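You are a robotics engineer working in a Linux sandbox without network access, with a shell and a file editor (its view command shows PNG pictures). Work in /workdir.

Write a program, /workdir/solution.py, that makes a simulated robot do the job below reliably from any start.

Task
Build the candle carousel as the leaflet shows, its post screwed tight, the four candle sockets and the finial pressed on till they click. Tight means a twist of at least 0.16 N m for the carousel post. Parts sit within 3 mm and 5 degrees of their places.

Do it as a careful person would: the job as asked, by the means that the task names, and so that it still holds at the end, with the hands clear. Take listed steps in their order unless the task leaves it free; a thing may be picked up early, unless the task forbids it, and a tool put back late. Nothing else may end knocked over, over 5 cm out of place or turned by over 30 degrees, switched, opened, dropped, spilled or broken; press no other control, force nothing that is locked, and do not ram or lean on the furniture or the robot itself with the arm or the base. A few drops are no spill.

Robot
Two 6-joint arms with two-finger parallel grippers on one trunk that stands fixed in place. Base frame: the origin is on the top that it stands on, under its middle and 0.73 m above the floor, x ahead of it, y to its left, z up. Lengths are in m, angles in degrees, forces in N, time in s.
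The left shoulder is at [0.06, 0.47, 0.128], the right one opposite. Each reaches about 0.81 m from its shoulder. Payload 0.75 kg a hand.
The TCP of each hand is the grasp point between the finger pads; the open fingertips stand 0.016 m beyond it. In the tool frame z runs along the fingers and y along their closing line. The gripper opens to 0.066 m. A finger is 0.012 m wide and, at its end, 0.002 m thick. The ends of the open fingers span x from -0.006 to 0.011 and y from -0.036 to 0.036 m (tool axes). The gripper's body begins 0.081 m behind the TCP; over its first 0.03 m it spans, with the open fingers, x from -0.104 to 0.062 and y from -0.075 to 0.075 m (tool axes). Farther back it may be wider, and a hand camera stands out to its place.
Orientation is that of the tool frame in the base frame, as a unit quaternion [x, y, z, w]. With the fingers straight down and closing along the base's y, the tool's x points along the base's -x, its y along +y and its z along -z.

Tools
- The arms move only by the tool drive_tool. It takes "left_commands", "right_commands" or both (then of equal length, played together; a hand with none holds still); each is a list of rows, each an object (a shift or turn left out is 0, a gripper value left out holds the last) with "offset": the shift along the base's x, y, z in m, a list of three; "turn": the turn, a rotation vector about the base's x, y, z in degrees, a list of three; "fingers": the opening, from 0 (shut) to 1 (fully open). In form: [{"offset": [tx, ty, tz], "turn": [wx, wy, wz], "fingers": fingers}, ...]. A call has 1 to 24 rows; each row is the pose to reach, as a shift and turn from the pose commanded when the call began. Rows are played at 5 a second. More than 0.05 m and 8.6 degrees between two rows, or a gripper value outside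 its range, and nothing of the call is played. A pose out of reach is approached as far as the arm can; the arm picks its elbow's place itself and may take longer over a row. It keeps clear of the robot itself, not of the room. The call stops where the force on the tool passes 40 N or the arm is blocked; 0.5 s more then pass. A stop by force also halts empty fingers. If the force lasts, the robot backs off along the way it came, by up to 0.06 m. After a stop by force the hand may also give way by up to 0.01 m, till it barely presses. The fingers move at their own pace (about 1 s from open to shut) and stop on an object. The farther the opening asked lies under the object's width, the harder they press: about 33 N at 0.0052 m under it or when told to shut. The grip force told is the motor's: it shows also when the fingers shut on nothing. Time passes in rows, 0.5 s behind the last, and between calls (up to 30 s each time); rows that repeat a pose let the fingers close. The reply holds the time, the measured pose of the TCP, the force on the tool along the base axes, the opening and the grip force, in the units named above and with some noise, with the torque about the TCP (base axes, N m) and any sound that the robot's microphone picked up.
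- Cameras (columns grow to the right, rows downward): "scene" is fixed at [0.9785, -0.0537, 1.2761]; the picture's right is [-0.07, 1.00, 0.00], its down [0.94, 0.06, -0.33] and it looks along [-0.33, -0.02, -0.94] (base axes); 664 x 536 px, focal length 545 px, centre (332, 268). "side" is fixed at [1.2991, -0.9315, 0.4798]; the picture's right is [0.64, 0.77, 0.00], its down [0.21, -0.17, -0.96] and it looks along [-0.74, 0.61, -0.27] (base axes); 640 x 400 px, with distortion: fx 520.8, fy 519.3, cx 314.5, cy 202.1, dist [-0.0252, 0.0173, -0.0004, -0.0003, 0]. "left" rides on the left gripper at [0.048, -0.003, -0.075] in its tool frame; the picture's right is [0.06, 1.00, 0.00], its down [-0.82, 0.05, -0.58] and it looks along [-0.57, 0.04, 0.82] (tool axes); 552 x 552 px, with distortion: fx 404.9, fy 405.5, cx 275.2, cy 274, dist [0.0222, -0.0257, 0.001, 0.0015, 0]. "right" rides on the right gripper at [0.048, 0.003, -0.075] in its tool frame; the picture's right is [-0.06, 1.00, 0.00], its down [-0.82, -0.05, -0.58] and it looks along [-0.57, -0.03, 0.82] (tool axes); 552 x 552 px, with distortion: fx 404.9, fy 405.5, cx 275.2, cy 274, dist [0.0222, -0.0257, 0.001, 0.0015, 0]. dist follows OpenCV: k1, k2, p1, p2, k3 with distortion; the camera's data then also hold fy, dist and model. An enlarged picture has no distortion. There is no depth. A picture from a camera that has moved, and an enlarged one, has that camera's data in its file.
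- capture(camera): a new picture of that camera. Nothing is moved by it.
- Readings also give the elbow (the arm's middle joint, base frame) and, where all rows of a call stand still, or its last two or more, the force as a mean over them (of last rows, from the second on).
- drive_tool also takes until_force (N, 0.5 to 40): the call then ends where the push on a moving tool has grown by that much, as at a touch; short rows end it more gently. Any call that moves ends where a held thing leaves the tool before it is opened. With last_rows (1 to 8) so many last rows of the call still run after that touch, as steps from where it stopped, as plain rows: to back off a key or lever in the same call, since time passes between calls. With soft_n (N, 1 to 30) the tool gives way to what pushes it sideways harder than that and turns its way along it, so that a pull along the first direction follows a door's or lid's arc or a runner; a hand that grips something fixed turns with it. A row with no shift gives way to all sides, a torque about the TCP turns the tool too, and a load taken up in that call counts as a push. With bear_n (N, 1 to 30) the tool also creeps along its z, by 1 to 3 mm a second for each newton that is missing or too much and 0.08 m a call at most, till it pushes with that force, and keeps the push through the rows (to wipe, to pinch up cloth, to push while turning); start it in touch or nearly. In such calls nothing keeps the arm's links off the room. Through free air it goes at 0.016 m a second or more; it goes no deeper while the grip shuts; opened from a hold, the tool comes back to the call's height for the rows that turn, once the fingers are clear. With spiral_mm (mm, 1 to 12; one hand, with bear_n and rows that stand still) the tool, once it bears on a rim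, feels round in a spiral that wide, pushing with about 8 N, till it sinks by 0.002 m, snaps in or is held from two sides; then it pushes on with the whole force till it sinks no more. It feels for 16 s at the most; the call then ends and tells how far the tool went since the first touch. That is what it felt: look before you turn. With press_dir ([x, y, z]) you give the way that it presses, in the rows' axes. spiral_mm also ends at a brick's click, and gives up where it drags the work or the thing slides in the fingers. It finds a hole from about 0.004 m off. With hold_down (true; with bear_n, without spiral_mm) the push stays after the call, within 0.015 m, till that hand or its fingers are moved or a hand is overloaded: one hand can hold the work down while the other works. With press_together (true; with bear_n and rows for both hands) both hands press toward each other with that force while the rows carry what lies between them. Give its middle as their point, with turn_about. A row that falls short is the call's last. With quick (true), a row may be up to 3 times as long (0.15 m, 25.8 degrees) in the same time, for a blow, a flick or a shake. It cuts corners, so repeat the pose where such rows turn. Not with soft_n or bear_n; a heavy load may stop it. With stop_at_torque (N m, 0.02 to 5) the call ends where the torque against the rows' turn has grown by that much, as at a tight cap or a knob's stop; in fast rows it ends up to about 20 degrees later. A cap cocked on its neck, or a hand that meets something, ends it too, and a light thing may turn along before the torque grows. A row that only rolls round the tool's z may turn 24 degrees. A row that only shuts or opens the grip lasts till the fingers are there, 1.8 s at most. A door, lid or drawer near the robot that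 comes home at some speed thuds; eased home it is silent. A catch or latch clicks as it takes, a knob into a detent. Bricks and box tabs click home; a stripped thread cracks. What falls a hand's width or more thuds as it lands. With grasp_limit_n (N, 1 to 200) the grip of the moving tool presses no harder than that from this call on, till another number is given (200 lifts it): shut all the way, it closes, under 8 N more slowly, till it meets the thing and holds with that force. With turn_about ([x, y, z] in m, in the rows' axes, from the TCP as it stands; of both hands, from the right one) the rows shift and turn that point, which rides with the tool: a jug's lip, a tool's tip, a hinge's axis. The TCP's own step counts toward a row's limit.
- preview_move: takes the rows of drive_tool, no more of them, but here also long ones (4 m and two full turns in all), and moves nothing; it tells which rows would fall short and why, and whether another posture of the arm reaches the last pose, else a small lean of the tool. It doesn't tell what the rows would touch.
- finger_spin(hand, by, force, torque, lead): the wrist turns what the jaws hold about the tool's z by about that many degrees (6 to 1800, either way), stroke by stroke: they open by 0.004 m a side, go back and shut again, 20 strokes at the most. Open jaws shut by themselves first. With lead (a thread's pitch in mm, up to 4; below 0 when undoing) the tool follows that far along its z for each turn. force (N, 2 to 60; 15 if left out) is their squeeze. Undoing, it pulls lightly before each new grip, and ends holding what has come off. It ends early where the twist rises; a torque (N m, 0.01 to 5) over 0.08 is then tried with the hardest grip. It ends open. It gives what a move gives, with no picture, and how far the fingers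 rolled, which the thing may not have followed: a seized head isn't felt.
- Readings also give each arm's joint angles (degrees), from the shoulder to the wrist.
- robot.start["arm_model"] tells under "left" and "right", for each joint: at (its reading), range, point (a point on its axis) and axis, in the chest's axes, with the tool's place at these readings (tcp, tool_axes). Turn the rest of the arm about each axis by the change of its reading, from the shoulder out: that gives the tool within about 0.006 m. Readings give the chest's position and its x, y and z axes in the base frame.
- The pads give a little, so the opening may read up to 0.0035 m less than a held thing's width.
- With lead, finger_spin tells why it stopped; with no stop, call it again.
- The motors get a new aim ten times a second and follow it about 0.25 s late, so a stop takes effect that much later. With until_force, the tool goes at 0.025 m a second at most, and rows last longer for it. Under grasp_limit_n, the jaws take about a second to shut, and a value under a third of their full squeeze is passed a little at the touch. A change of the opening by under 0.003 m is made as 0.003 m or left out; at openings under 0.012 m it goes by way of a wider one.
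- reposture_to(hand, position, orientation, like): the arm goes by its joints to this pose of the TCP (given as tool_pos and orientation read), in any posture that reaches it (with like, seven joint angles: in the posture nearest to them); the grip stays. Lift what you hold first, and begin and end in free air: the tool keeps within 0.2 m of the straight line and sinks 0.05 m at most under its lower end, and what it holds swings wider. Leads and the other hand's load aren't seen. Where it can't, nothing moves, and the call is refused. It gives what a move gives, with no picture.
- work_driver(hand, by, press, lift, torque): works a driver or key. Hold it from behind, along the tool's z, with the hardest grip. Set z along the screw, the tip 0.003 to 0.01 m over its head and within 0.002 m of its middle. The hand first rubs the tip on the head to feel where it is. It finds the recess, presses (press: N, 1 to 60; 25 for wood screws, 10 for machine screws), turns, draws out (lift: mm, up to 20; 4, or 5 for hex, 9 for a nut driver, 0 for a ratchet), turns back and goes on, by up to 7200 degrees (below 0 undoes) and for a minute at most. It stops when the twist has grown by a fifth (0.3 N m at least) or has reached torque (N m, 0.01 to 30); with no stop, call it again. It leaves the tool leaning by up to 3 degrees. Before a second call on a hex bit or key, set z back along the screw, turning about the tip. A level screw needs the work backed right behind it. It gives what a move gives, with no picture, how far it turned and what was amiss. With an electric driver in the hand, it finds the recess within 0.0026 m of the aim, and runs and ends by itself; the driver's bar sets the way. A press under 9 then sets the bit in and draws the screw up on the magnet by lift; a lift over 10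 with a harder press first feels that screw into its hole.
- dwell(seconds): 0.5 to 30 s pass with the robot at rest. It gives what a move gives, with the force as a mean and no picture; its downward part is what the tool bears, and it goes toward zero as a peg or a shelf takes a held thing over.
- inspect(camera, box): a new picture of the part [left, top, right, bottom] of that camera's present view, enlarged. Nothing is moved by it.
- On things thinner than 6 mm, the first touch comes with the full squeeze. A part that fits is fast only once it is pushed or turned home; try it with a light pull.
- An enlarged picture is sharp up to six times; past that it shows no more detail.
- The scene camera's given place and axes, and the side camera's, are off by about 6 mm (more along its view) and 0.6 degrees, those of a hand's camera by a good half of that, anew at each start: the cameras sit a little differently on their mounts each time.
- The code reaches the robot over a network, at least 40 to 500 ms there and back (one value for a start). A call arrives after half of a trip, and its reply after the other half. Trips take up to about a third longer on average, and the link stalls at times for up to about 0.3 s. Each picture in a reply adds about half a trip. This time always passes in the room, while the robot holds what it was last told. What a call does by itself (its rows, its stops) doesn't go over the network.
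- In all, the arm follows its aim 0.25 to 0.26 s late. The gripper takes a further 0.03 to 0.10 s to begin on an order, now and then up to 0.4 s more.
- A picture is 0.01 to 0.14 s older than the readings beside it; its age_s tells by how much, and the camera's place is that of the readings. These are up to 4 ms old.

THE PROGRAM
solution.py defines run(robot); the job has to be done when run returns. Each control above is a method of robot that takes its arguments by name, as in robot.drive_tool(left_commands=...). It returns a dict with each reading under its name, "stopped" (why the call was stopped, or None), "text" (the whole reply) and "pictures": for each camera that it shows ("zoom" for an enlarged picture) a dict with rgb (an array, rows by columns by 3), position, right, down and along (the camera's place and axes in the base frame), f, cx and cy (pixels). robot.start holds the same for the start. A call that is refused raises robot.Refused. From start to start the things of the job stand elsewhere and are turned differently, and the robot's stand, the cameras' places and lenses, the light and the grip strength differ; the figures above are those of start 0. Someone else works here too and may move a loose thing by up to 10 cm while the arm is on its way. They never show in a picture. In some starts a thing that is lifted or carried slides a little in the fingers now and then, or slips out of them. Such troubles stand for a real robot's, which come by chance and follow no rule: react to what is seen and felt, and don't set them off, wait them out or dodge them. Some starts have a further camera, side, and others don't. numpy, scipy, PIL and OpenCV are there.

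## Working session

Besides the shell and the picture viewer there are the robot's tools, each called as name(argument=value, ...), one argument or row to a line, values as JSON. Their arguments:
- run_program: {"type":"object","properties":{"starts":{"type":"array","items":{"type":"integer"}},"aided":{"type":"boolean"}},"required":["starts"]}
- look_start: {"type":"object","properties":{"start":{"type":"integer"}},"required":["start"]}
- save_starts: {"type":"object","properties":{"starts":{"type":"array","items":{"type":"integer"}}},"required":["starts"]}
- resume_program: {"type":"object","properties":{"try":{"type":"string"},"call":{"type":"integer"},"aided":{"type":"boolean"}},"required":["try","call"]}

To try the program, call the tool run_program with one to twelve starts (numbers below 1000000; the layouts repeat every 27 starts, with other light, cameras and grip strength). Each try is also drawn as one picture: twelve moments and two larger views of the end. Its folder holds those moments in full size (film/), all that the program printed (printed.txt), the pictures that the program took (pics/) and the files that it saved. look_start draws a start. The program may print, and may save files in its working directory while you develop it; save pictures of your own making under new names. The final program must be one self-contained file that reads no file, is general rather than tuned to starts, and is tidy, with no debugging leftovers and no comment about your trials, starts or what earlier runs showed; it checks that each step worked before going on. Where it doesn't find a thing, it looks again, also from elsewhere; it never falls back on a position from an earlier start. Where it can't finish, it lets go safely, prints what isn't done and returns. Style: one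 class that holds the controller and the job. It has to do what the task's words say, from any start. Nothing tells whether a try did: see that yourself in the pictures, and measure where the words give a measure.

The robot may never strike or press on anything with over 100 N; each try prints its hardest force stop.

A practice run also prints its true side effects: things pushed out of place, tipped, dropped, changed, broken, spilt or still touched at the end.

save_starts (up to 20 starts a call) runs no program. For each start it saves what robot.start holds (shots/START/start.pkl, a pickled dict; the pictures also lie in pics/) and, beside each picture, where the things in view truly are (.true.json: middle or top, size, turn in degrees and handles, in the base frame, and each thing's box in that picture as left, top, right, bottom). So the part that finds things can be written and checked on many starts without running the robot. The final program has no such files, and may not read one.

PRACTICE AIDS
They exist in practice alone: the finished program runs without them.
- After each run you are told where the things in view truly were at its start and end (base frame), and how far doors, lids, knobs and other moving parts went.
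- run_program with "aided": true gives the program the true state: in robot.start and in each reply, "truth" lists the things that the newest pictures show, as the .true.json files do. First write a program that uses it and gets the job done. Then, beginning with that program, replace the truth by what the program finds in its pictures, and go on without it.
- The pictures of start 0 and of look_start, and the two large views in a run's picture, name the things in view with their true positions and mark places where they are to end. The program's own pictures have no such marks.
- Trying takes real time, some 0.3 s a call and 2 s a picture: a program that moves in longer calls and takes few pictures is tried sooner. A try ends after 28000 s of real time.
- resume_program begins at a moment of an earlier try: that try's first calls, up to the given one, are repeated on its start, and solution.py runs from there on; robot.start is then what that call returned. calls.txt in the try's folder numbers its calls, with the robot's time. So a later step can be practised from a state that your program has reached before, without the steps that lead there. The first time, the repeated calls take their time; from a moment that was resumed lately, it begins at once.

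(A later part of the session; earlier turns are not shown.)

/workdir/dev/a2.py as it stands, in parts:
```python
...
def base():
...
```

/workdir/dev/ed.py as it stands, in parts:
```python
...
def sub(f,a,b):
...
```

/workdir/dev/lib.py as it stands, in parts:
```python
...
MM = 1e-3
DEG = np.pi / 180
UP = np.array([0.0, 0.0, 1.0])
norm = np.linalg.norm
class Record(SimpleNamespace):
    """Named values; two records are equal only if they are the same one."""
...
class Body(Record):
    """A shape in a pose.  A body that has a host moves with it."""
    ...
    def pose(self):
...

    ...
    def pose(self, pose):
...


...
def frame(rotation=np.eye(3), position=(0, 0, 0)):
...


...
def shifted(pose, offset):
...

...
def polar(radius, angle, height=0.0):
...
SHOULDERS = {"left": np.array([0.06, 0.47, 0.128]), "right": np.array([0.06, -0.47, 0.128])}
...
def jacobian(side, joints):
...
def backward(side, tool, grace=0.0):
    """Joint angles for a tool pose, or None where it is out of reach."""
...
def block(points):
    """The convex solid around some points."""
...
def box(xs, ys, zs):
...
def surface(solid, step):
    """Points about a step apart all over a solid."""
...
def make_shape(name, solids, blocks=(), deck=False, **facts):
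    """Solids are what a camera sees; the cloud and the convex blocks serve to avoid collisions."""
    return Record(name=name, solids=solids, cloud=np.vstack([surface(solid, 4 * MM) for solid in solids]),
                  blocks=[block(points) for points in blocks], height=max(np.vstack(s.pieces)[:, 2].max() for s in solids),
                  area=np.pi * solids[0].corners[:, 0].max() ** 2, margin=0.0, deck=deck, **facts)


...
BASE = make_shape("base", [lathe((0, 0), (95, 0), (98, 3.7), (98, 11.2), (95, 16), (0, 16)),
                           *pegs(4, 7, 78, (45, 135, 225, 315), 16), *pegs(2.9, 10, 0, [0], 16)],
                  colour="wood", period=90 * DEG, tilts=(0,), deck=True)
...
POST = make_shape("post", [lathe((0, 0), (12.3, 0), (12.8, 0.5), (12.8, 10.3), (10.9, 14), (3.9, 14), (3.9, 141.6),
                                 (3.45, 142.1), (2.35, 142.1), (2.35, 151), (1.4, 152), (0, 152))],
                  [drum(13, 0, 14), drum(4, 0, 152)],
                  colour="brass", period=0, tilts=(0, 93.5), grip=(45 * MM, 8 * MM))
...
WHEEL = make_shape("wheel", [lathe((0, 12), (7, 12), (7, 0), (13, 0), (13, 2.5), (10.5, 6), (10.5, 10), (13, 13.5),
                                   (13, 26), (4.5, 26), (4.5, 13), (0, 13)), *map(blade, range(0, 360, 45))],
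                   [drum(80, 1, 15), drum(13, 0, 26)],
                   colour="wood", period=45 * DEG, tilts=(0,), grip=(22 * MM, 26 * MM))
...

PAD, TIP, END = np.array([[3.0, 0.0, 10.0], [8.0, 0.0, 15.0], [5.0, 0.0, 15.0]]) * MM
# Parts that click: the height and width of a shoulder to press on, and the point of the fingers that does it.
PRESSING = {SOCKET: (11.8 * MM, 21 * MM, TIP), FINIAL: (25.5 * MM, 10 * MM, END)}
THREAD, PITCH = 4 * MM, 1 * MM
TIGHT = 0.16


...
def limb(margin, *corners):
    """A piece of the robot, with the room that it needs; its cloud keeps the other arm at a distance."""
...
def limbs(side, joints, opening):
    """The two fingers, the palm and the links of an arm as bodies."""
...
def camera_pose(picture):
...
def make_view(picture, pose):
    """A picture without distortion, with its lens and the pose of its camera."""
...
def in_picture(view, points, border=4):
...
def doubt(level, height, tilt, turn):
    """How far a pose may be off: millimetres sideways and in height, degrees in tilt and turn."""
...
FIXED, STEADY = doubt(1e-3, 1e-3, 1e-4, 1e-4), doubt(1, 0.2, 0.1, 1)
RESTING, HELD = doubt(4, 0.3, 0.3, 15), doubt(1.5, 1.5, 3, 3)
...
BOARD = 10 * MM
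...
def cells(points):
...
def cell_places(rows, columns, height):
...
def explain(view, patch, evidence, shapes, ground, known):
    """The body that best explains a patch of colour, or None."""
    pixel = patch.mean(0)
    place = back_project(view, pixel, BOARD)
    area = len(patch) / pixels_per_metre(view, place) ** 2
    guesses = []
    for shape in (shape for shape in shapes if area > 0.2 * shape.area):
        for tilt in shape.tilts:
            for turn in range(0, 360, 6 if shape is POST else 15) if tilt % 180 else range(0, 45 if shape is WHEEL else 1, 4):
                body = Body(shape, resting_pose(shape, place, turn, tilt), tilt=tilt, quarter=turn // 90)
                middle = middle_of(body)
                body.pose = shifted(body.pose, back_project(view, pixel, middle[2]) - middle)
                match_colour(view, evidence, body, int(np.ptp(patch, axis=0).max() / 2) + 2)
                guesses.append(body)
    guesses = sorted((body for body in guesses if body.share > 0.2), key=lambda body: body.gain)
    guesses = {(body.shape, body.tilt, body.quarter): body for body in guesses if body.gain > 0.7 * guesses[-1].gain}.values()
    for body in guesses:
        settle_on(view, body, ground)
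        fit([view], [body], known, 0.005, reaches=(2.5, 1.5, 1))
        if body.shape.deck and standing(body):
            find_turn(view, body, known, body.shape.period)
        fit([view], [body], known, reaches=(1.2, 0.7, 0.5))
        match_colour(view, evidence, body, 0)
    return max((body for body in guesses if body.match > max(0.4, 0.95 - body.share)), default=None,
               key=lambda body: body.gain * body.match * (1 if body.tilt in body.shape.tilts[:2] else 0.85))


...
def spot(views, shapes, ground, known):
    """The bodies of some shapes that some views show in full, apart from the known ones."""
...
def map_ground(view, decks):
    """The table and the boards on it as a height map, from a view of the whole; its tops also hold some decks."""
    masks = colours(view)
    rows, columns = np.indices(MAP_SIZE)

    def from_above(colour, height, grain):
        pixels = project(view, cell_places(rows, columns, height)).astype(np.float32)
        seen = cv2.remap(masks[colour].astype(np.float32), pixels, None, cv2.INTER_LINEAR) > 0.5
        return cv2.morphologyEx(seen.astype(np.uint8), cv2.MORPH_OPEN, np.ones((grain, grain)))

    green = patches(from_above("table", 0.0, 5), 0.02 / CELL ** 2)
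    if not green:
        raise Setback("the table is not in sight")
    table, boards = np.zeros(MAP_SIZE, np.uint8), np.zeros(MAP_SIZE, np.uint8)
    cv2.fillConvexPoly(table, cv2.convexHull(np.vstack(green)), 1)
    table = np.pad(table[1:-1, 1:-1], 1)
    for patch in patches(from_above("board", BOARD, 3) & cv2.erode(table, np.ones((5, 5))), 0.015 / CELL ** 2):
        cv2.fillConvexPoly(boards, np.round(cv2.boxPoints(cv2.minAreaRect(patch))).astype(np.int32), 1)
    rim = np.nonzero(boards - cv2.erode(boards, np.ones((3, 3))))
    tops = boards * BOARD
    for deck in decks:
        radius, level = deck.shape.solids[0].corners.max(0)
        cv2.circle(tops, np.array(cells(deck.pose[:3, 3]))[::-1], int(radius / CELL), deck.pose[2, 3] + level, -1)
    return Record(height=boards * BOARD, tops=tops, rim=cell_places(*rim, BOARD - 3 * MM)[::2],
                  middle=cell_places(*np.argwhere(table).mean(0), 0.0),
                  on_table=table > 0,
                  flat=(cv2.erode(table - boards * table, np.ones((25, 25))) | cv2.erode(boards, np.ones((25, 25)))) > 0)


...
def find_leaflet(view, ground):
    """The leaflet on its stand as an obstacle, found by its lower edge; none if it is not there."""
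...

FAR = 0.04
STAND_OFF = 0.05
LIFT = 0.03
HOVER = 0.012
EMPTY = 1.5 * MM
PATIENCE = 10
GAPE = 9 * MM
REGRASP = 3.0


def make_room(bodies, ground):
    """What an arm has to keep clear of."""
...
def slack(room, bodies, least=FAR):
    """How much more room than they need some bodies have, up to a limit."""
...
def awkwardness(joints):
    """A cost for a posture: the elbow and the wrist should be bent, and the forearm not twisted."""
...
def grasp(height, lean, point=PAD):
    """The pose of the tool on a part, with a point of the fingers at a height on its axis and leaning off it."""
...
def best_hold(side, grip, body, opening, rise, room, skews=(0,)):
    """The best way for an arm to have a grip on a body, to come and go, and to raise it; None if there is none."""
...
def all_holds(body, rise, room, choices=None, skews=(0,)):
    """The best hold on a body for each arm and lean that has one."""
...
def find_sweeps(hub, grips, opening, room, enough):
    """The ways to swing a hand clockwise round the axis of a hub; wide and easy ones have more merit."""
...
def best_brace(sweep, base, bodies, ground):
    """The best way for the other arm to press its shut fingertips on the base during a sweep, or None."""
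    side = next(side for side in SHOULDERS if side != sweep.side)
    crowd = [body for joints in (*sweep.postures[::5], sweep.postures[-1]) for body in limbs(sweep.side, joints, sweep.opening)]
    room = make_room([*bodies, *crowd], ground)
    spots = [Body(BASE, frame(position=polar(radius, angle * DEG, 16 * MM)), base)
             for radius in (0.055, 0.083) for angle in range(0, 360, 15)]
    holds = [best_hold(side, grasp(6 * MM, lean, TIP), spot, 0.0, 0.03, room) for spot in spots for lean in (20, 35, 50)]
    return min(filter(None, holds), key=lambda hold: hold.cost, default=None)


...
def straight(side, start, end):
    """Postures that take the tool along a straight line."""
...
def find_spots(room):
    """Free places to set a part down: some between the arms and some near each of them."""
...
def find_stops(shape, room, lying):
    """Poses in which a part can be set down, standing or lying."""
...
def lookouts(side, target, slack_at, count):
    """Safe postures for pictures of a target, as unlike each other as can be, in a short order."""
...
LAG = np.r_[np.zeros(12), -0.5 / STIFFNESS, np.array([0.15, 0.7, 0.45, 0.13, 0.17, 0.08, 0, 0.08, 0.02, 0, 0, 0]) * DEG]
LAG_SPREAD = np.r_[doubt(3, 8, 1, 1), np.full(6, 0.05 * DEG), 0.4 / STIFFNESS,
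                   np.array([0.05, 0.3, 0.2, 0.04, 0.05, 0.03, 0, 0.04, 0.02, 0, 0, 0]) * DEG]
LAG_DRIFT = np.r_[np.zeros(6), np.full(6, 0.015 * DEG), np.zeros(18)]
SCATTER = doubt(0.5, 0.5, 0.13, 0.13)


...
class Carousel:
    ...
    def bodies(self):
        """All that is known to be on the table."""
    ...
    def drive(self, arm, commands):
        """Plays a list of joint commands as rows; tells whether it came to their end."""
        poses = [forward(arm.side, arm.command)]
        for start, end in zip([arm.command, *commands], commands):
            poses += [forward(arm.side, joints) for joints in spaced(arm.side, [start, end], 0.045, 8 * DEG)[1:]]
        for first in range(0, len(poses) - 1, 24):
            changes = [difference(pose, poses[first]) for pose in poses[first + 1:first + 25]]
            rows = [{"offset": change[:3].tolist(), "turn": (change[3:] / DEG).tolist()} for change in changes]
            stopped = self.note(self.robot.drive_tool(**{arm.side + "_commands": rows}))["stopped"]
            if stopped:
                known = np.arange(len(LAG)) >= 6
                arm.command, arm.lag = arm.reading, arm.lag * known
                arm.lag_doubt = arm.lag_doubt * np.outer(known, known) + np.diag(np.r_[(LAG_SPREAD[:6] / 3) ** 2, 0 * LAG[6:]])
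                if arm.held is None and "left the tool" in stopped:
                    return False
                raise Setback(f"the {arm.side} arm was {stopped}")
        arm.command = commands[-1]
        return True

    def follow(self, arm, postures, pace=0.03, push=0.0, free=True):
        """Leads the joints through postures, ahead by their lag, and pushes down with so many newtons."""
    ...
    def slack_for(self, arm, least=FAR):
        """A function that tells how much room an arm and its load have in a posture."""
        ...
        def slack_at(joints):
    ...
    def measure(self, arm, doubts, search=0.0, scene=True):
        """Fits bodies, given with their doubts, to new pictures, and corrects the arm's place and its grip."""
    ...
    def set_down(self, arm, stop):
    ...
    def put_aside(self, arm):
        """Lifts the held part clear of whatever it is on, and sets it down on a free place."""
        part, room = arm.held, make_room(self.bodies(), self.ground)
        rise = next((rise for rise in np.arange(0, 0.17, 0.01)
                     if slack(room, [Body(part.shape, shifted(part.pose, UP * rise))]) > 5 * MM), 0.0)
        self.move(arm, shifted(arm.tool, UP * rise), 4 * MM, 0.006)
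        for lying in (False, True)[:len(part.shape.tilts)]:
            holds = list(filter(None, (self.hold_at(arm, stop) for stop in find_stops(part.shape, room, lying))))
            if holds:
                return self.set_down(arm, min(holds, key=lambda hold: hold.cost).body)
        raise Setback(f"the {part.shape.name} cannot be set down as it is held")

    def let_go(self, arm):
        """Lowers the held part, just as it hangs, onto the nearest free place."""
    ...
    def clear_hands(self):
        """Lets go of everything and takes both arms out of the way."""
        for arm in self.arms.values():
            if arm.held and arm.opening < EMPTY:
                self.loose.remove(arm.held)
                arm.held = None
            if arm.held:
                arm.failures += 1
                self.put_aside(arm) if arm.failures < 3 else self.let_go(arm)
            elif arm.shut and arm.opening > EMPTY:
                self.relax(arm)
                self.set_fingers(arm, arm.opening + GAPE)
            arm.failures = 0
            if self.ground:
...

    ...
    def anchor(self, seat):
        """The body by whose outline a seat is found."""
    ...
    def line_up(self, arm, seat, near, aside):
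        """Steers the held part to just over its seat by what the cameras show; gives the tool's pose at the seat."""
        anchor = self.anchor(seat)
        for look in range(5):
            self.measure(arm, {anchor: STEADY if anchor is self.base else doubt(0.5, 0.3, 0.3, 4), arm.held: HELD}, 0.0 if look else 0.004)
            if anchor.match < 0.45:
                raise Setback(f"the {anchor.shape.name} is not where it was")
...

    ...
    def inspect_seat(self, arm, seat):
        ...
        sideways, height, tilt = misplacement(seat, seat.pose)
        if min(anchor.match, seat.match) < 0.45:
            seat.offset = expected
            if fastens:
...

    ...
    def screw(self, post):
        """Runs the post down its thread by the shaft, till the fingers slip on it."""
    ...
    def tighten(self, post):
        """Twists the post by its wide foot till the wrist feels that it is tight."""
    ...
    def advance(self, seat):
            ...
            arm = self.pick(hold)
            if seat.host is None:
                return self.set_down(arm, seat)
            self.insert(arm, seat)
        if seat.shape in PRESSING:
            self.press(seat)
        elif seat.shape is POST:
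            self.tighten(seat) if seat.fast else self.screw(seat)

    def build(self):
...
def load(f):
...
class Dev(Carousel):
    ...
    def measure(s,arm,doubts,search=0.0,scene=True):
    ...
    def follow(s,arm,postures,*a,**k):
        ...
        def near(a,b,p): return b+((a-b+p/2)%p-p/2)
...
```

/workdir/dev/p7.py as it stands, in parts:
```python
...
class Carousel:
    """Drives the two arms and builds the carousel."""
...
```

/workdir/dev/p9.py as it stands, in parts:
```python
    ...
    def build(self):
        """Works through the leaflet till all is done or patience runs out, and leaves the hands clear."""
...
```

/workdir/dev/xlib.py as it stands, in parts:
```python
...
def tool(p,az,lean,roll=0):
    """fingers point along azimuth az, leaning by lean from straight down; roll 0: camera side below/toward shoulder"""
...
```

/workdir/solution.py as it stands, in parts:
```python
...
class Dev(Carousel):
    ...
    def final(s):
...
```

```bash
cd /workdir/dev
cat > pz.py <<'E'


def run(robot):
    Carousel(robot).build()
E
cat > mkfinal <<'E'
#!/bin/bash
cd /workdir/dev; cat p1.py p2.py p3.py p4.py p5.py p6.py p7.py p8.py p9.py pz.py > final.py; python lint.py; [ "$1" = go ] && cp final.py ../solution.py
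E
chmod +x mkfinal
cat > lint.py <<'E'
import ast,re,collections,builtins
src=open('final.py').read(); T=ast.parse(src); L=src.splitlines()
loads=collections.Counter(); attr_l=collections.Counter(); attr_s=collections.Counter(); defs=set()
for n in ast.walk(T):
    if isinstance(n,ast.Name):
        if isinstance(n.ctx,ast.Load): loads[n.id]+=1
        else: defs.add(n.id)
    elif isinstance(n,ast.Attribute): (attr_l if isinstance(n.ctx,ast.Load) else attr_s)[n.attr]+=1
    elif isinstance(n,ast.Call) and getattr(n.func,'id','') in('Record','Body','make_shape','obstacle'):
        for k in n.keywords:
            if k.arg: attr_s[k.arg]+=1
    elif isinstance(n,(ast.FunctionDef,ast.ClassDef)): defs.add(n.name)
    elif isinstance(n,ast.arg): defs.add(n.arg)
    elif isinstance(n,ast.alias): defs.add(n.asname or n.name)
    elif isinstance(n,ast.ExceptHandler) and n.name: defs.add(n.name)
print('unused',[d for d in defs if not loads[d] and not attr_l[d] and d not in('_','run') and d[:2]!='__'])
print('undefined',[d for d in loads if d not in defs and not hasattr(builtins,d)])
print('unread attrs',[a for a in attr_s if not attr_l[a]])
for f in ast.walk(T):
    if isinstance(f,ast.FunctionDef):
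        l={n.id for n in ast.walk(f) if isinstance(n,ast.Name) and isinstance(n.ctx,ast.Load)}
        s={n.id for n in ast.walk(f) if isinstance(n,ast.Name) and isinstance(n.ctx,ast.Store)}|{a.arg for a in f.args.args}
        if s-l-{'_'}: print('unused locals',f.name,s-l-{'_'})
print(len(L),'lines; over 120:',[(i+1,len(l)) for i,l in enumerate(L) if len(l)>120])
print('blank runs',[src[:m.start()].count('\n') for m in re.finditer(r'\n{4,}',src)],'trailing',[i+1 for i,l in enumerate(L) if l!=l.rstrip()])
print('def spacing',[i+1 for i,l in enumerate(L) if re.match(r'(def|class|@|# ---)',l) and not L[i-1].startswith('@') and not (L[i-1]=='' and (L[i-2]=='' or L[i-2].startswith('# ---')))])
E
./mkfinal; awk 'length>120 {print FILENAME":"FNR": "$0}' p[1-9].py
```

```text
unused ['THREAD']
undefined []
unread attrs []
unused locals __init__ {'self'}
unused locals update {'self'}
unused locals learn_lag {'self'}
unused locals tool_for {'self'}
1887 lines; over 120: [(330, 123), (424, 122), (430, 123), (431, 130), (708, 123), (716, 122), (746, 126), (753, 126), (770, 121), (795, 121), (799, 126), (834, 121), (899, 126), (931, 122), (936, 127), (957, 129), (995, 128), (999, 121), (1082, 124), (1109, 132), (1142, 132), (1189, 121), (1236, 121), (1252, 127), (1278, 121), (1302, 124), (1359, 125), (1382, 139), (1535, 121), (1593, 139), (1637, 133), (1790, 128)]
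blank runs [864] trailing []
def spacing []
p2.py:4:                   blocks=[block(points) for points in blocks], height=max(np.vstack(s.pieces)[:, 2].max() for s in solids),
p2.py:98:             [(x, y, z) for x, z in ((-40, -97), (-105, -97), (-117, -115), (-100, -135), (-40, -135)) for y in (-27, 27)],
p2.py:104:               box((-18, 18), (-18, 18), [195]) + box((-20, 60), (-46, 46), [240]) + box((-20, 85), (-46, 46), (275, 325))),
p2.py:105:          limb(10, box((-22, 22), (-46, 46), (-20, 30)) + box((-22, 22), (-25, 25), [200]), box((-30, 30), (-36, 36), (200, 325)))]
p4.py:92:     """Slides a body by up to reach pixels to where its silhouette gains the most evidence; tells it its gain and share."""
p4.py:100:     _, body.gain, _, place = cv2.minMaxLoc(cv2.matchTemplate(window, (mask - 0.5 * rim).astype(np.float32), cv2.TM_CCORR))
p4.py:130:             for turn in range(0, 360, 6 if shape is POST else 15) if tilt % 180 else range(0, 45 if shape is WHEEL else 1, 4):
p4.py:137:     guesses = {(body.shape, body.tilt, body.quarter): body for body in guesses if body.gain > 0.7 * guesses[-1].gain}.values()
p4.py:154:     return [patch for patch, place in zip(found, places) if ground.on_table[cells(place)] and in_picture(view, place, 0)]
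p4.py:179:     """A held part as a hand's view and the scene's show it, after trying slides and ever wider swings about the pads."""
p4.py:183:         guess = Body(part.shape, turn @ part.pose @ frame(position=UP * slid * MM), handicap=0.04 * abs(slid + swung) ** 0.25)
p4.py:218:                   flat=(cv2.erode(table - boards * table, np.ones((25, 25))) | cv2.erode(boards, np.ones((25, 25)))) > 0)
p5.py:32:                 gap = min(gap, (normals.T @ near.T + (solid.planes[:, 3] - body.pose[:3, 3] @ normals)[:, None]).max(0).min())
p5.py:64:     for turn, skew in itertools.product(*((range(0, 360, 12), [0]) if upright else ((0, -10, 10, 180, 170, 190), skews))):
p5.py:69:             ways.append((awkwardness(joints) + 2 * (1 + tool[2, 2]) ** 2 + 20 * tool[2, 1] ** 2 + abs(skew) / 4, tool, joints))
p5.py:90:     found = {(side, lean): best_hold(side, grasp(height, lean), body, width + GAPE, rise, room, skews) for side, lean in choices}
p5.py:128:     crowd = [body for joints in (*sweep.postures[::5], sweep.postures[-1]) for body in limbs(sweep.side, joints, sweep.opening)]
p5.py:132:     holds = [best_hold(side, grasp(6 * MM, lean, TIP), spot, 0.0, 0.03, room) for spot in spots for lean in (20, 35, 50)]
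p6.py:24:     return [Body(shape, pose, depth=0.0) for pose in poses if slack(room, [Body(shape, shifted(pose, UP * 0.01))]) > 4 * MM]
p6.py:51:         if len(choices) < 150 and joints is not None and awkwardness(joints) < 2 and tool[2, 3] > 0.15 and slack_at(joints) > 0.055:
p6.py:84:     spread = np.r_[np.tile(np.r_[np.full(6, 3 * DEG), doubt(4, 4, 0.4, 0.4)], 2), doubt(6, 10, 0.6, 0.6), doubt(50, 0.01, 0.01, 20)]
p7.py:28:     return np.c_[back[:, :3], back[:, 3:] @ tool[:3, :3], np.eye(6), np.diag(load), np.diag(ways), np.diag(ways * borne)]
p7.py:75:             arm.torques = jacobian(side, arm.reading).T @ np.r_[reply[side + "_wrist_force"], reply[side + "_ft_torque"]]
p7.py:91:                 arm.lag_doubt = arm.lag_doubt * np.outer(known, known) + np.diag(np.r_[(LAG_SPREAD[:6] / 3) ** 2, 0 * LAG[6:]])
p7.py:117:         expected = terms @ arm.lag_doubt @ terms.T + back * SCATTER ** 2 @ back.T + np.eye(len(miss)) * (0.05 * DEG) ** 2
p7.py:141:             self.follow(arm, straight(arm.side, arm.tool, shifted(tool, UP * (left - drop))), push=1.5 * stalls, free=False)
p7.py:198:             path = [backward(arm.side, shifted(arm.tool, way * STAND_OFF * share), 5 * DEG) for share in (0.15, 0.4, 0.7, 1)]
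p7.py:221:             picture = self.robot.inspect(camera="scene", box=np.r_[corner, corner + span].round().astype(int).tolist())["pictures"]["zoom"]
p8.py:88:         place = min(find_spots(make_room(self.bodies(), self.ground)), key=lambda spot: norm(spot - SHOULDERS[arm.side]))
p8.py:146:             self.measure(arm, {anchor: STEADY if anchor is self.base else doubt(0.5, 0.3, 0.3, 4), arm.held: HELD}, 0.0 if look else 0.004)
p8.py:190:         elif seat.fast or sideways < 2.5 * MM and (height < 0.9 * seat.depth if fastens else height < 2.5 * MM and tilt < 4.5 * DEG):
p9.py:41:             for joints in lookouts(side, self.base.pose[:3, 3] + SHOULDERS[side] * [0, aside, 0], self.slack_for(arm, 0.06), 3):
```

```bash
cd /workdir/dev; mkdir -p bak7; cp p?.py h0.py lib.py bak7/; cat > /tmp/e.py <<'E'
from ed import sub
sub('p2.py','''    return Record(name=name, solids=solids, cloud=np.vstack([surface(solid, 4 * MM) for solid in solids]),
                  blocks=[block(points) for points in blocks], height=max(np.vstack(s.pieces)[:, 2].max() for s in solids),
                  area=np.pi * solids[0].corners[:, 0].max() ** 2, margin=0.0, deck=deck, **facts)''',
'''    return Record(name=name, solids=solids, blocks=[block(points) for points in blocks],
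                  cloud=np.vstack([surface(solid, 4 * MM) for solid in solids]),
                  height=max(np.vstack(solid.pieces)[:, 2].max() for solid in solids),
                  area=np.pi * solids[0].corners[:, 0].max() ** 2, margin=0.0, deck=deck, **facts)''')
sub('p2.py','''            [(x, y, z) for x, z in ((-40, -97), (-105, -97), (-117, -115), (-100, -135), (-40, -135)) for y in (-27, 27)],''',
'''            [(x, y, z) for y in (-27, 27)
             for x, z in ((-40, -97), (-105, -97), (-117, -115), (-100, -135), (-40, -135))],''')
sub('p2.py','''              box((-18, 18), (-18, 18), [195]) + box((-20, 60), (-46, 46), [240]) + box((-20, 85), (-46, 46), (275, 325))),
         limb(10, box((-22, 22), (-46, 46), (-20, 30)) + box((-22, 22), (-25, 25), [200]), box((-30, 30), (-36, 36), (200, 325)))]''',
'''              box((-18, 18), (-18, 18), [195]) + box((-20, 60), (-46, 46), [240])
              + box((-20, 85), (-46, 46), (275, 325))),
         limb(10, box((-22, 22), (-46, 46), (-20, 30)) + box((-22, 22), (-25, 25), [200]),
              box((-30, 30), (-36, 36), (200, 325)))]''')
sub('p2.py','''PAD, TIP, END = np.array''','''# Points between the fingers, in the tool's axes: the middle of the pads, the tips' corner and their end.
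PAD, TIP, END = np.array''')
sub('p2.py','''THREAD, PITCH = 4 * MM, 1 * MM
TIGHT = 0.16
''','''PITCH = 1 * MM  # of the post's thread
TIGHT = 0.16  # newton metres
''')
sub('p4.py','''    """Slides a body by up to reach pixels to where its silhouette gains the most evidence; tells it its gain and share."""''',
'''    """Slides a body by up to reach pixels to where its silhouette gains the most evidence, and tells it how much."""''')
sub('p4.py','''    _, body.gain, _, place = cv2.minMaxLoc(cv2.matchTemplate(window, (mask - 0.5 * rim).astype(np.float32), cv2.TM_CCORR))''',
'''    gains = cv2.matchTemplate(window, (mask - 0.5 * rim).astype(np.float32), cv2.TM_CCORR)
    _, body.gain, _, place = cv2.minMaxLoc(gains)''')
sub('p4.py','''        for tilt in shape.tilts:
            for turn in range(0, 360, 6 if shape is POST else 15) if tilt % 180 else range(0, 45 if shape is WHEEL else 1, 4):
''','''        lying_turns, standing_turns = range(0, 360, 6 if shape is POST else 15), range(0, 45 if shape is WHEEL else 1, 4)
        for tilt in shape.tilts:
            for turn in lying_turns if tilt % 180 else standing_turns:
'''.replace('lying_turns, standing_turns = range(0, 360, 6 if shape is POST else 15), range(0, 45 if shape is WHEEL else 1, 4)','lying_turns = range(0, 360, 6 if shape is POST else 15)\n        standing_turns = range(0, 45 if shape is WHEEL else 1, 4)'))
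sub('p4.py','''    guesses = {(body.shape, body.tilt, body.quarter): body for body in guesses if body.gain > 0.7 * guesses[-1].gain}.values()''',
'''    guesses = {(body.shape, body.tilt, body.quarter): body
               for body in guesses if body.gain > 0.7 * guesses[-1].gain}.values()''')
sub('p4.py','''    return [patch for patch, place in zip(found, places) if ground.on_table[cells(place)] and in_picture(view, place, 0)]''',
'''    return [patch for patch, place in zip(found, places)
            if ground.on_table[cells(place)] and in_picture(view, place, 0)]''')
sub('p4.py','''    """A held part as a hand's view and the scene's show it, after trying slides and ever wider swings about the pads."""''',
'''    """A held part as a hand's view and the scene's show it; it may have slid, or swung about the pads."""''')
sub('p4.py','''        guess = Body(part.shape, turn @ part.pose @ frame(position=UP * slid * MM), handicap=0.04 * abs(slid + swung) ** 0.25)''',
'''        guess = Body(part.shape, turn @ part.pose @ frame(position=UP * slid * MM),
                     handicap=0.04 * abs(slid + swung) ** 0.25)''')
sub('p4.py','''    return Record(height=boards * BOARD, tops=tops, rim=cell_places(*rim, BOARD - 3 * MM)[::2],
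                  middle=cell_places(*np.argwhere(table).mean(0), 0.0),
                  on_table=table > 0,
                  flat=(cv2.erode(table - boards * table, np.ones((25, 25))) | cv2.erode(boards, np.ones((25, 25)))) > 0)''',
'''    flat = cv2.erode(table - boards * table, np.ones((25, 25))) | cv2.erode(boards, np.ones((25, 25)))
    return Record(height=boards * BOARD, tops=tops, rim=cell_places(*rim, BOARD - 3 * MM)[::2],
                  middle=cell_places(*np.argwhere(table).mean(0), 0.0), on_table=table > 0, flat=flat > 0)''')
s=open('p4.py').read(); open('p4.py','w').write(s.rstrip('\n')+'\n')
sub('p5.py','''FAR = 0.04
STAND_OFF = 0.05
LIFT = 0.03
HOVER = 0.012
EMPTY = 1.5 * MM
PATIENCE = 10
GAPE = 9 * MM
REGRASP = 3.0
''','''FAR = 0.04  # more room than this makes no difference
STAND_OFF = 0.05  # the straight stretch on which a hand comes and goes
LIFT = 0.03  # how high a part is raised when it is picked up
HOVER = 0.012  # how high a part is brought in over the mouth of its seat
GAPE = 9 * MM  # how much wider than a part the fingers open
REGRASP = 3.0  # the cost of setting a part down and taking it up again
''')
sub('p5.py','''                gap = min(gap, (normals.T @ near.T + (solid.planes[:, 3] - body.pose[:3, 3] @ normals)[:, None]).max(0).min())''',
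'''                levels = solid.planes[:, 3] - body.pose[:3, 3] @ normals
                gap = min(gap, (normals.T @ near.T + levels[:, None]).max(0).min())''')
sub('p5.py','''    for turn, skew in itertools.product(*((range(0, 360, 12), [0]) if upright else ((0, -10, 10, 180, 170, 190), skews))):''',
'''    turns, skews = (range(0, 360, 12), [0]) if upright else ((0, -10, 10, 180, 170, 190), skews)
    for turn, skew in itertools.product(turns, skews):''')
sub('p5.py','''            ways.append((awkwardness(joints) + 2 * (1 + tool[2, 2]) ** 2 + 20 * tool[2, 1] ** 2 + abs(skew) / 4, tool, joints))''',
'''            cost = awkwardness(joints) + 2 * (1 + tool[2, 2]) ** 2 + 20 * tool[2, 1] ** 2 + abs(skew) / 4
            ways.append((cost, tool, joints))''')
sub('p5.py','''    found = {(side, lean): best_hold(side, grasp(height, lean), body, width + GAPE, rise, room, skews) for side, lean in choices}''',
'''    found = {(side, lean): best_hold(side, grasp(height, lean), body, width + GAPE, rise, room, skews)
             for side, lean in choices}''')
sub('p5.py','''    crowd = [body for joints in (*sweep.postures[::5], sweep.postures[-1]) for body in limbs(sweep.side, joints, sweep.opening)]''',
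'''    crowd = [body for joints in (*sweep.postures[::5], sweep.postures[-1])
             for body in limbs(sweep.side, joints, sweep.opening)]''')
sub('p5.py','''    holds = [best_hold(side, grasp(6 * MM, lean, TIP), spot, 0.0, 0.03, room) for spot in spots for lean in (20, 35, 50)]''',
'''    holds = [best_hold(side, grasp(6 * MM, lean, TIP), place, 0.0, 0.03, room)
             for place in places for lean in (20, 35, 50)]''')
sub('p5.py','''    spots = [Body(BASE, frame(position=polar(radius, angle * DEG, 16 * MM)), base)
             for radius''','''    places = [Body(BASE, frame(position=polar(radius, angle * DEG, 16 * MM)), base)
              for radius''')
sub('p6.py','''    return [Body(shape, pose, depth=0.0) for pose in poses if slack(room, [Body(shape, shifted(pose, UP * 0.01))]) > 4 * MM]''',
'''    return [Body(shape, pose, depth=0.0) for pose in poses
            if slack(room, [Body(shape, shifted(pose, UP * 0.01))]) > 4 * MM]''')
sub('p6.py','''        if len(choices) < 150 and joints is not None and awkwardness(joints) < 2 and tool[2, 3] > 0.15 and slack_at(joints) > 0.055:''',
'''        if (len(choices) < 150 and joints is not None and awkwardness(joints) < 2
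                and tool[2, 3] > 0.15 and slack_at(joints) > 0.055):''')
sub('p6.py','''    spread = np.r_[np.tile(np.r_[np.full(6, 3 * DEG), doubt(4, 4, 0.4, 0.4)], 2), doubt(6, 10, 0.6, 0.6), doubt(50, 0.01, 0.01, 20)]''',
'''    arm_spread = np.r_[np.full(6, 3 * DEG), doubt(4, 4, 0.4, 0.4)]
    spread = np.r_[arm_spread, arm_spread, doubt(6, 10, 0.6, 0.6), doubt(50, 0.01, 0.01, 20)]''')
sub('p7.py','''    return np.c_[back[:, :3], back[:, 3:] @ tool[:3, :3], np.eye(6), np.diag(load), np.diag(ways), np.diag(ways * borne)]''',
'''    return np.c_[back[:, :3], back[:, 3:] @ tool[:3, :3], np.eye(6), np.diag(load),
                 np.diag(ways), np.diag(ways * borne)]''')
sub('p7.py','''SCATTER = doubt(0.5, 0.5, 0.13, 0.13)
''','''SCATTER = doubt(0.5, 0.5, 0.13, 0.13)  # of the place where a move ends
EMPTY = 1.5 * MM  # fingers that shut farther than this hold nothing
PATIENCE = 10  # attempts in a row that may pass without finishing a part
''')
sub('p7.py','''            arm.torques = jacobian(side, arm.reading).T @ np.r_[reply[side + "_wrist_force"], reply[side + "_ft_torque"]]''',
'''            wrench = np.r_[reply[side + "_wrist_force"], reply[side + "_ft_torque"]]
            arm.torques = jacobian(side, arm.reading).T @ wrench''')
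sub('p7.py','''                known = np.arange(len(LAG)) >= 6
                arm.command, arm.lag = arm.reading, arm.lag * known
                arm.lag_doubt = arm.lag_doubt * np.outer(known, known) + np.diag(np.r_[(LAG_SPREAD[:6] / 3) ** 2, 0 * LAG[6:]])''',
'''                # A stop sets the command to the measured pose, and so does away with the first command's offset.
                kept = np.arange(len(LAG)) >= 6
                arm.command, arm.lag = arm.reading, arm.lag * kept
                arm.lag_doubt = arm.lag_doubt * np.outer(kept, kept) + np.diag((LAG_SPREAD / 3) ** 2 * ~kept)''')
sub('p7.py','''        expected = terms @ arm.lag_doubt @ terms.T + back * SCATTER ** 2 @ back.T + np.eye(len(miss)) * (0.05 * DEG) ** 2''',
'''        noise = back * SCATTER ** 2 @ back.T + np.eye(len(miss)) * (0.05 * DEG) ** 2
        expected = terms @ arm.lag_doubt @ terms.T + noise''')
sub('p7.py','''            self.follow(arm, straight(arm.side, arm.tool, shifted(tool, UP * (left - drop))), push=1.5 * stalls, free=False)''',
'''            path = straight(arm.side, arm.tool, shifted(tool, UP * (left - drop)))
            self.follow(arm, path, push=1.5 * stalls, free=False)''')
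sub('p7.py','''            path = [backward(arm.side, shifted(arm.tool, way * STAND_OFF * share), 5 * DEG) for share in (0.15, 0.4, 0.7, 1)]''',
'''            path = [backward(arm.side, shifted(arm.tool, way * STAND_OFF * share), 5 * DEG)
                    for share in (0.15, 0.4, 0.7, 1)]''')
sub('p7.py','''            picture = self.robot.inspect(camera="scene", box=np.r_[corner, corner + span].round().astype(int).tolist())["pictures"]["zoom"]''',
'''            window = np.r_[corner, corner + span].round().astype(int).tolist()
            picture = self.robot.inspect(camera="scene", box=window)["pictures"]["zoom"]''')
sub('p8.py','''        place = min(find_spots(make_room(self.bodies(), self.ground)), key=lambda spot: norm(spot - SHOULDERS[arm.side]))''',
'''        places = find_spots(make_room(self.bodies(), self.ground))
        place = min(places, key=lambda place: norm(place - SHOULDERS[arm.side]))''')
sub('p8.py','''        anchor = self.anchor(seat)
        for look in range(5):
            self.measure(arm, {anchor: STEADY if anchor is self.base else doubt(0.5, 0.3, 0.3, 4), arm.held: HELD}, 0.0 if look else 0.004)''',
'''        anchor = self.anchor(seat)
        doubts = {anchor: STEADY if anchor is self.base else doubt(0.5, 0.3, 0.3, 4), arm.held: HELD}
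        for look in range(5):
            self.measure(arm, doubts, 0.0 if look else 0.004)''')
sub('p8.py','''        if min(anchor.match, seat.match) < 0.45:
            seat.offset = expected''','''        sunk = height < 0.9 * seat.depth if fastens else height < 2.5 * MM and tilt < 4.5 * DEG
        if min(anchor.match, seat.match) < 0.45:
            seat.offset = expected''')
sub('p8.py','''        elif seat.fast or sideways < 2.5 * MM and (height < 0.9 * seat.depth if fastens else height < 2.5 * MM and tilt < 4.5 * DEG):''',
'''        elif seat.fast or (sunk and sideways < 2.5 * MM):''')
sub('p8.py','''                self.put_aside(arm) if arm.failures < 3 else self.let_go(arm)
''','''                if arm.failures < 3:
                    self.put_aside(arm)
                else:
                    self.let_go(arm)
''')
sub('p9.py','''            for joints in lookouts(side, self.base.pose[:3, 3] + SHOULDERS[side] * [0, aside, 0], self.slack_for(arm, 0.06), 3):''',
'''            target = self.base.pose[:3, 3] + SHOULDERS[side] * [0, aside, 0]
            for joints in lookouts(side, target, self.slack_for(arm, 0.06), 3):''')
sub('p9.py','''        elif seat.shape is POST:
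            self.tighten(seat) if seat.fast else self.screw(seat)
''','''        elif seat.shape is POST and seat.fast:
            self.tighten(seat)
        elif seat.shape is POST:
            self.screw(seat)
''')
sub('p9.py','''            if seat.host is None:
                return self.set_down(arm, seat)
''','''            if seat.host is None:
                self.set_down(arm, seat)
                return
''')
sub('p8.py','''                return self.set_down(arm, min(holds, key=lambda hold: hold.cost).body)
''','''                self.set_down(arm, min(holds, key=lambda hold: hold.cost).body)
                return
''')
E
PYTHONPATH=. python /tmp/e.py; ./mkfinal; sed -n 20,36p p2.py; tail -c 200 p4.py | cat -A | tail -4; head -3 p5.py | cat -A
```

```text
unused []
undefined []
unread attrs []
unused locals __init__ {'self'}
unused locals update {'self'}
unused locals learn_lag {'self'}
unused locals tool_for {'self'}
1922 lines; over 120: []
blank runs [] trailing []
def spacing []
# period: the turn after which a part looks the same; tilts: the ways it can rest, upright first and lying second;
# grip: height and width of the place to hold; deck: things may rest on its first solid.
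BASE = make_shape("base", [lathe((0, 0), (95, 0), (98, 3.7), (98, 11.2), (95, 16), (0, 16)),
                           *pegs(4, 7, 78, (45, 135, 225, 315), 16), *pegs(2.9, 10, 0, [0], 16)],
                  colour="wood", period=90 * DEG, tilts=(0,), deck=True)
SOCKET = make_shape("socket", [lathe((0, 8), (5, 8), (5, 0), (8, 0), (7, 4), (8, 8.5), (15, 11), (15, 12.05),
                                     (10, 11.3), (10, 26), (8.2, 26), (8.2, 11.5), (0, 11.5))],
                    [drum(8, 0) + drum(15, 11.5) + drum(10, 26)],
                    colour="brass", period=0, tilts=(0, 106, 58, 180), grip=(22 * MM, 20 * MM))
POST = make_shape("post", [lathe((0, 0), (12.3, 0), (12.8, 0.5), (12.8, 10.3), (10.9, 14), (3.9, 14), (3.9, 141.6),
                                 (3.45, 142.1), (2.35, 142.1), (2.35, 151), (1.4, 152), (0, 152))],
                  [drum(13, 0, 14), drum(4, 0, 152)],
                  colour="brass", period=0, tilts=(0, 93.5), grip=(45 * MM, 8 * MM))
TURNTABLE = make_shape("turntable", [lathe((0, 0), (12, 0), (12, 2), (53, 2), (54, 3), (54, 6), (53, 7), (0, 7)),
                                     lathe((9.3, 7), (9, 7), (9, 99.6), (6.5, 99.6), (6.5, 110), (5.8, 111),
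                                           (4.45, 111), (4.45, 90), (0, 90)),
                                     *pegs(3, 9, 42, (30, 150, 270), 7)],
ir[0]))$
    points = box((-0.02, norm(end - start) + 0.02), (-0.015, 0.015), (0.0, 0.016))$
    return [obstacle(points, frame(about_z(bearing(end - start)), start), 4 * MM, deck=True, colour="wood")]$
$
$
# ---------------------------------------------------------------------------- planning$
```

```bash
cd /workdir/dev; ./mk; grep -n -i -E "truth|open\(|pickle|debug|trial|start [0-9]|TODO" final.py; cat > t_eq.py <<'E'
import sys,types,pickle,hashlib
def go(path):
    lib=types.ModuleType('lib'); sys.modules['lib']=lib; exec(open(path).read(),lib.__dict__); np=lib.np; out=[]
    for s in (1,9,14):
        st=pickle.load(open(f'/workdir/shots/{s}/start.pkl','rb')); p=st['pictures']['scene']
        v=lib.make_view(p,lib.camera_pose(p)); g=lib.map_ground(v,[]); L=lib.find_leaflet(v,g)
        F=lib.spot([v],[lib.BASE,*lib.ORDER],g,L); out+=[b.pose for b in F]+[g.flat.sum()]
        room=lib.make_room(F+L,g)
        for b in F[1:8]:
            out.append([h.cost for h in lib.all_holds(b,.03,room,skews=(0,15)).values()])
        base=F[0]; hub=lib.frame(position=base.pose[:3,3]+lib.UP*.016)
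        W=lib.find_sweeps(hub,[lib.grasp(.045,35)],.018,room,2.3); out.append([w.merit for w in W])
        br=lib.best_brace(W[0],base,F+L,g); out.append(br.tool if br else 0)
        out+=[b.pose for b in lib.find_stops(lib.SOCKET,room,False)]
        out+=lib.lookouts('left',base.pose[:3,3],lambda j:lib.slack(room,lib.limbs('left',j,.06),.06),9)
    return np.concatenate([np.ravel(x) for x in out]),np
a,np=go('bak7/lib.py'); b,_=go('final.py'); print(len(a),len(b),np.abs(a-b).max())
E
python t_eq.py; diff <(cat bak7/p7.py bak7/p8.py bak7/p9.py) <(cat p7.py p8.py p9.py) | grep -c '^[<>]'
```

```text
1850 1850 0.0
56
```

```bash
cd /workdir/dev; ./mkfinal go >/dev/null; cmp final.py ../solution.py && tail -4 ../solution.py; cp final.py final_v1.py
```

```text
def run(robot):
    Carousel(robot).build()
```

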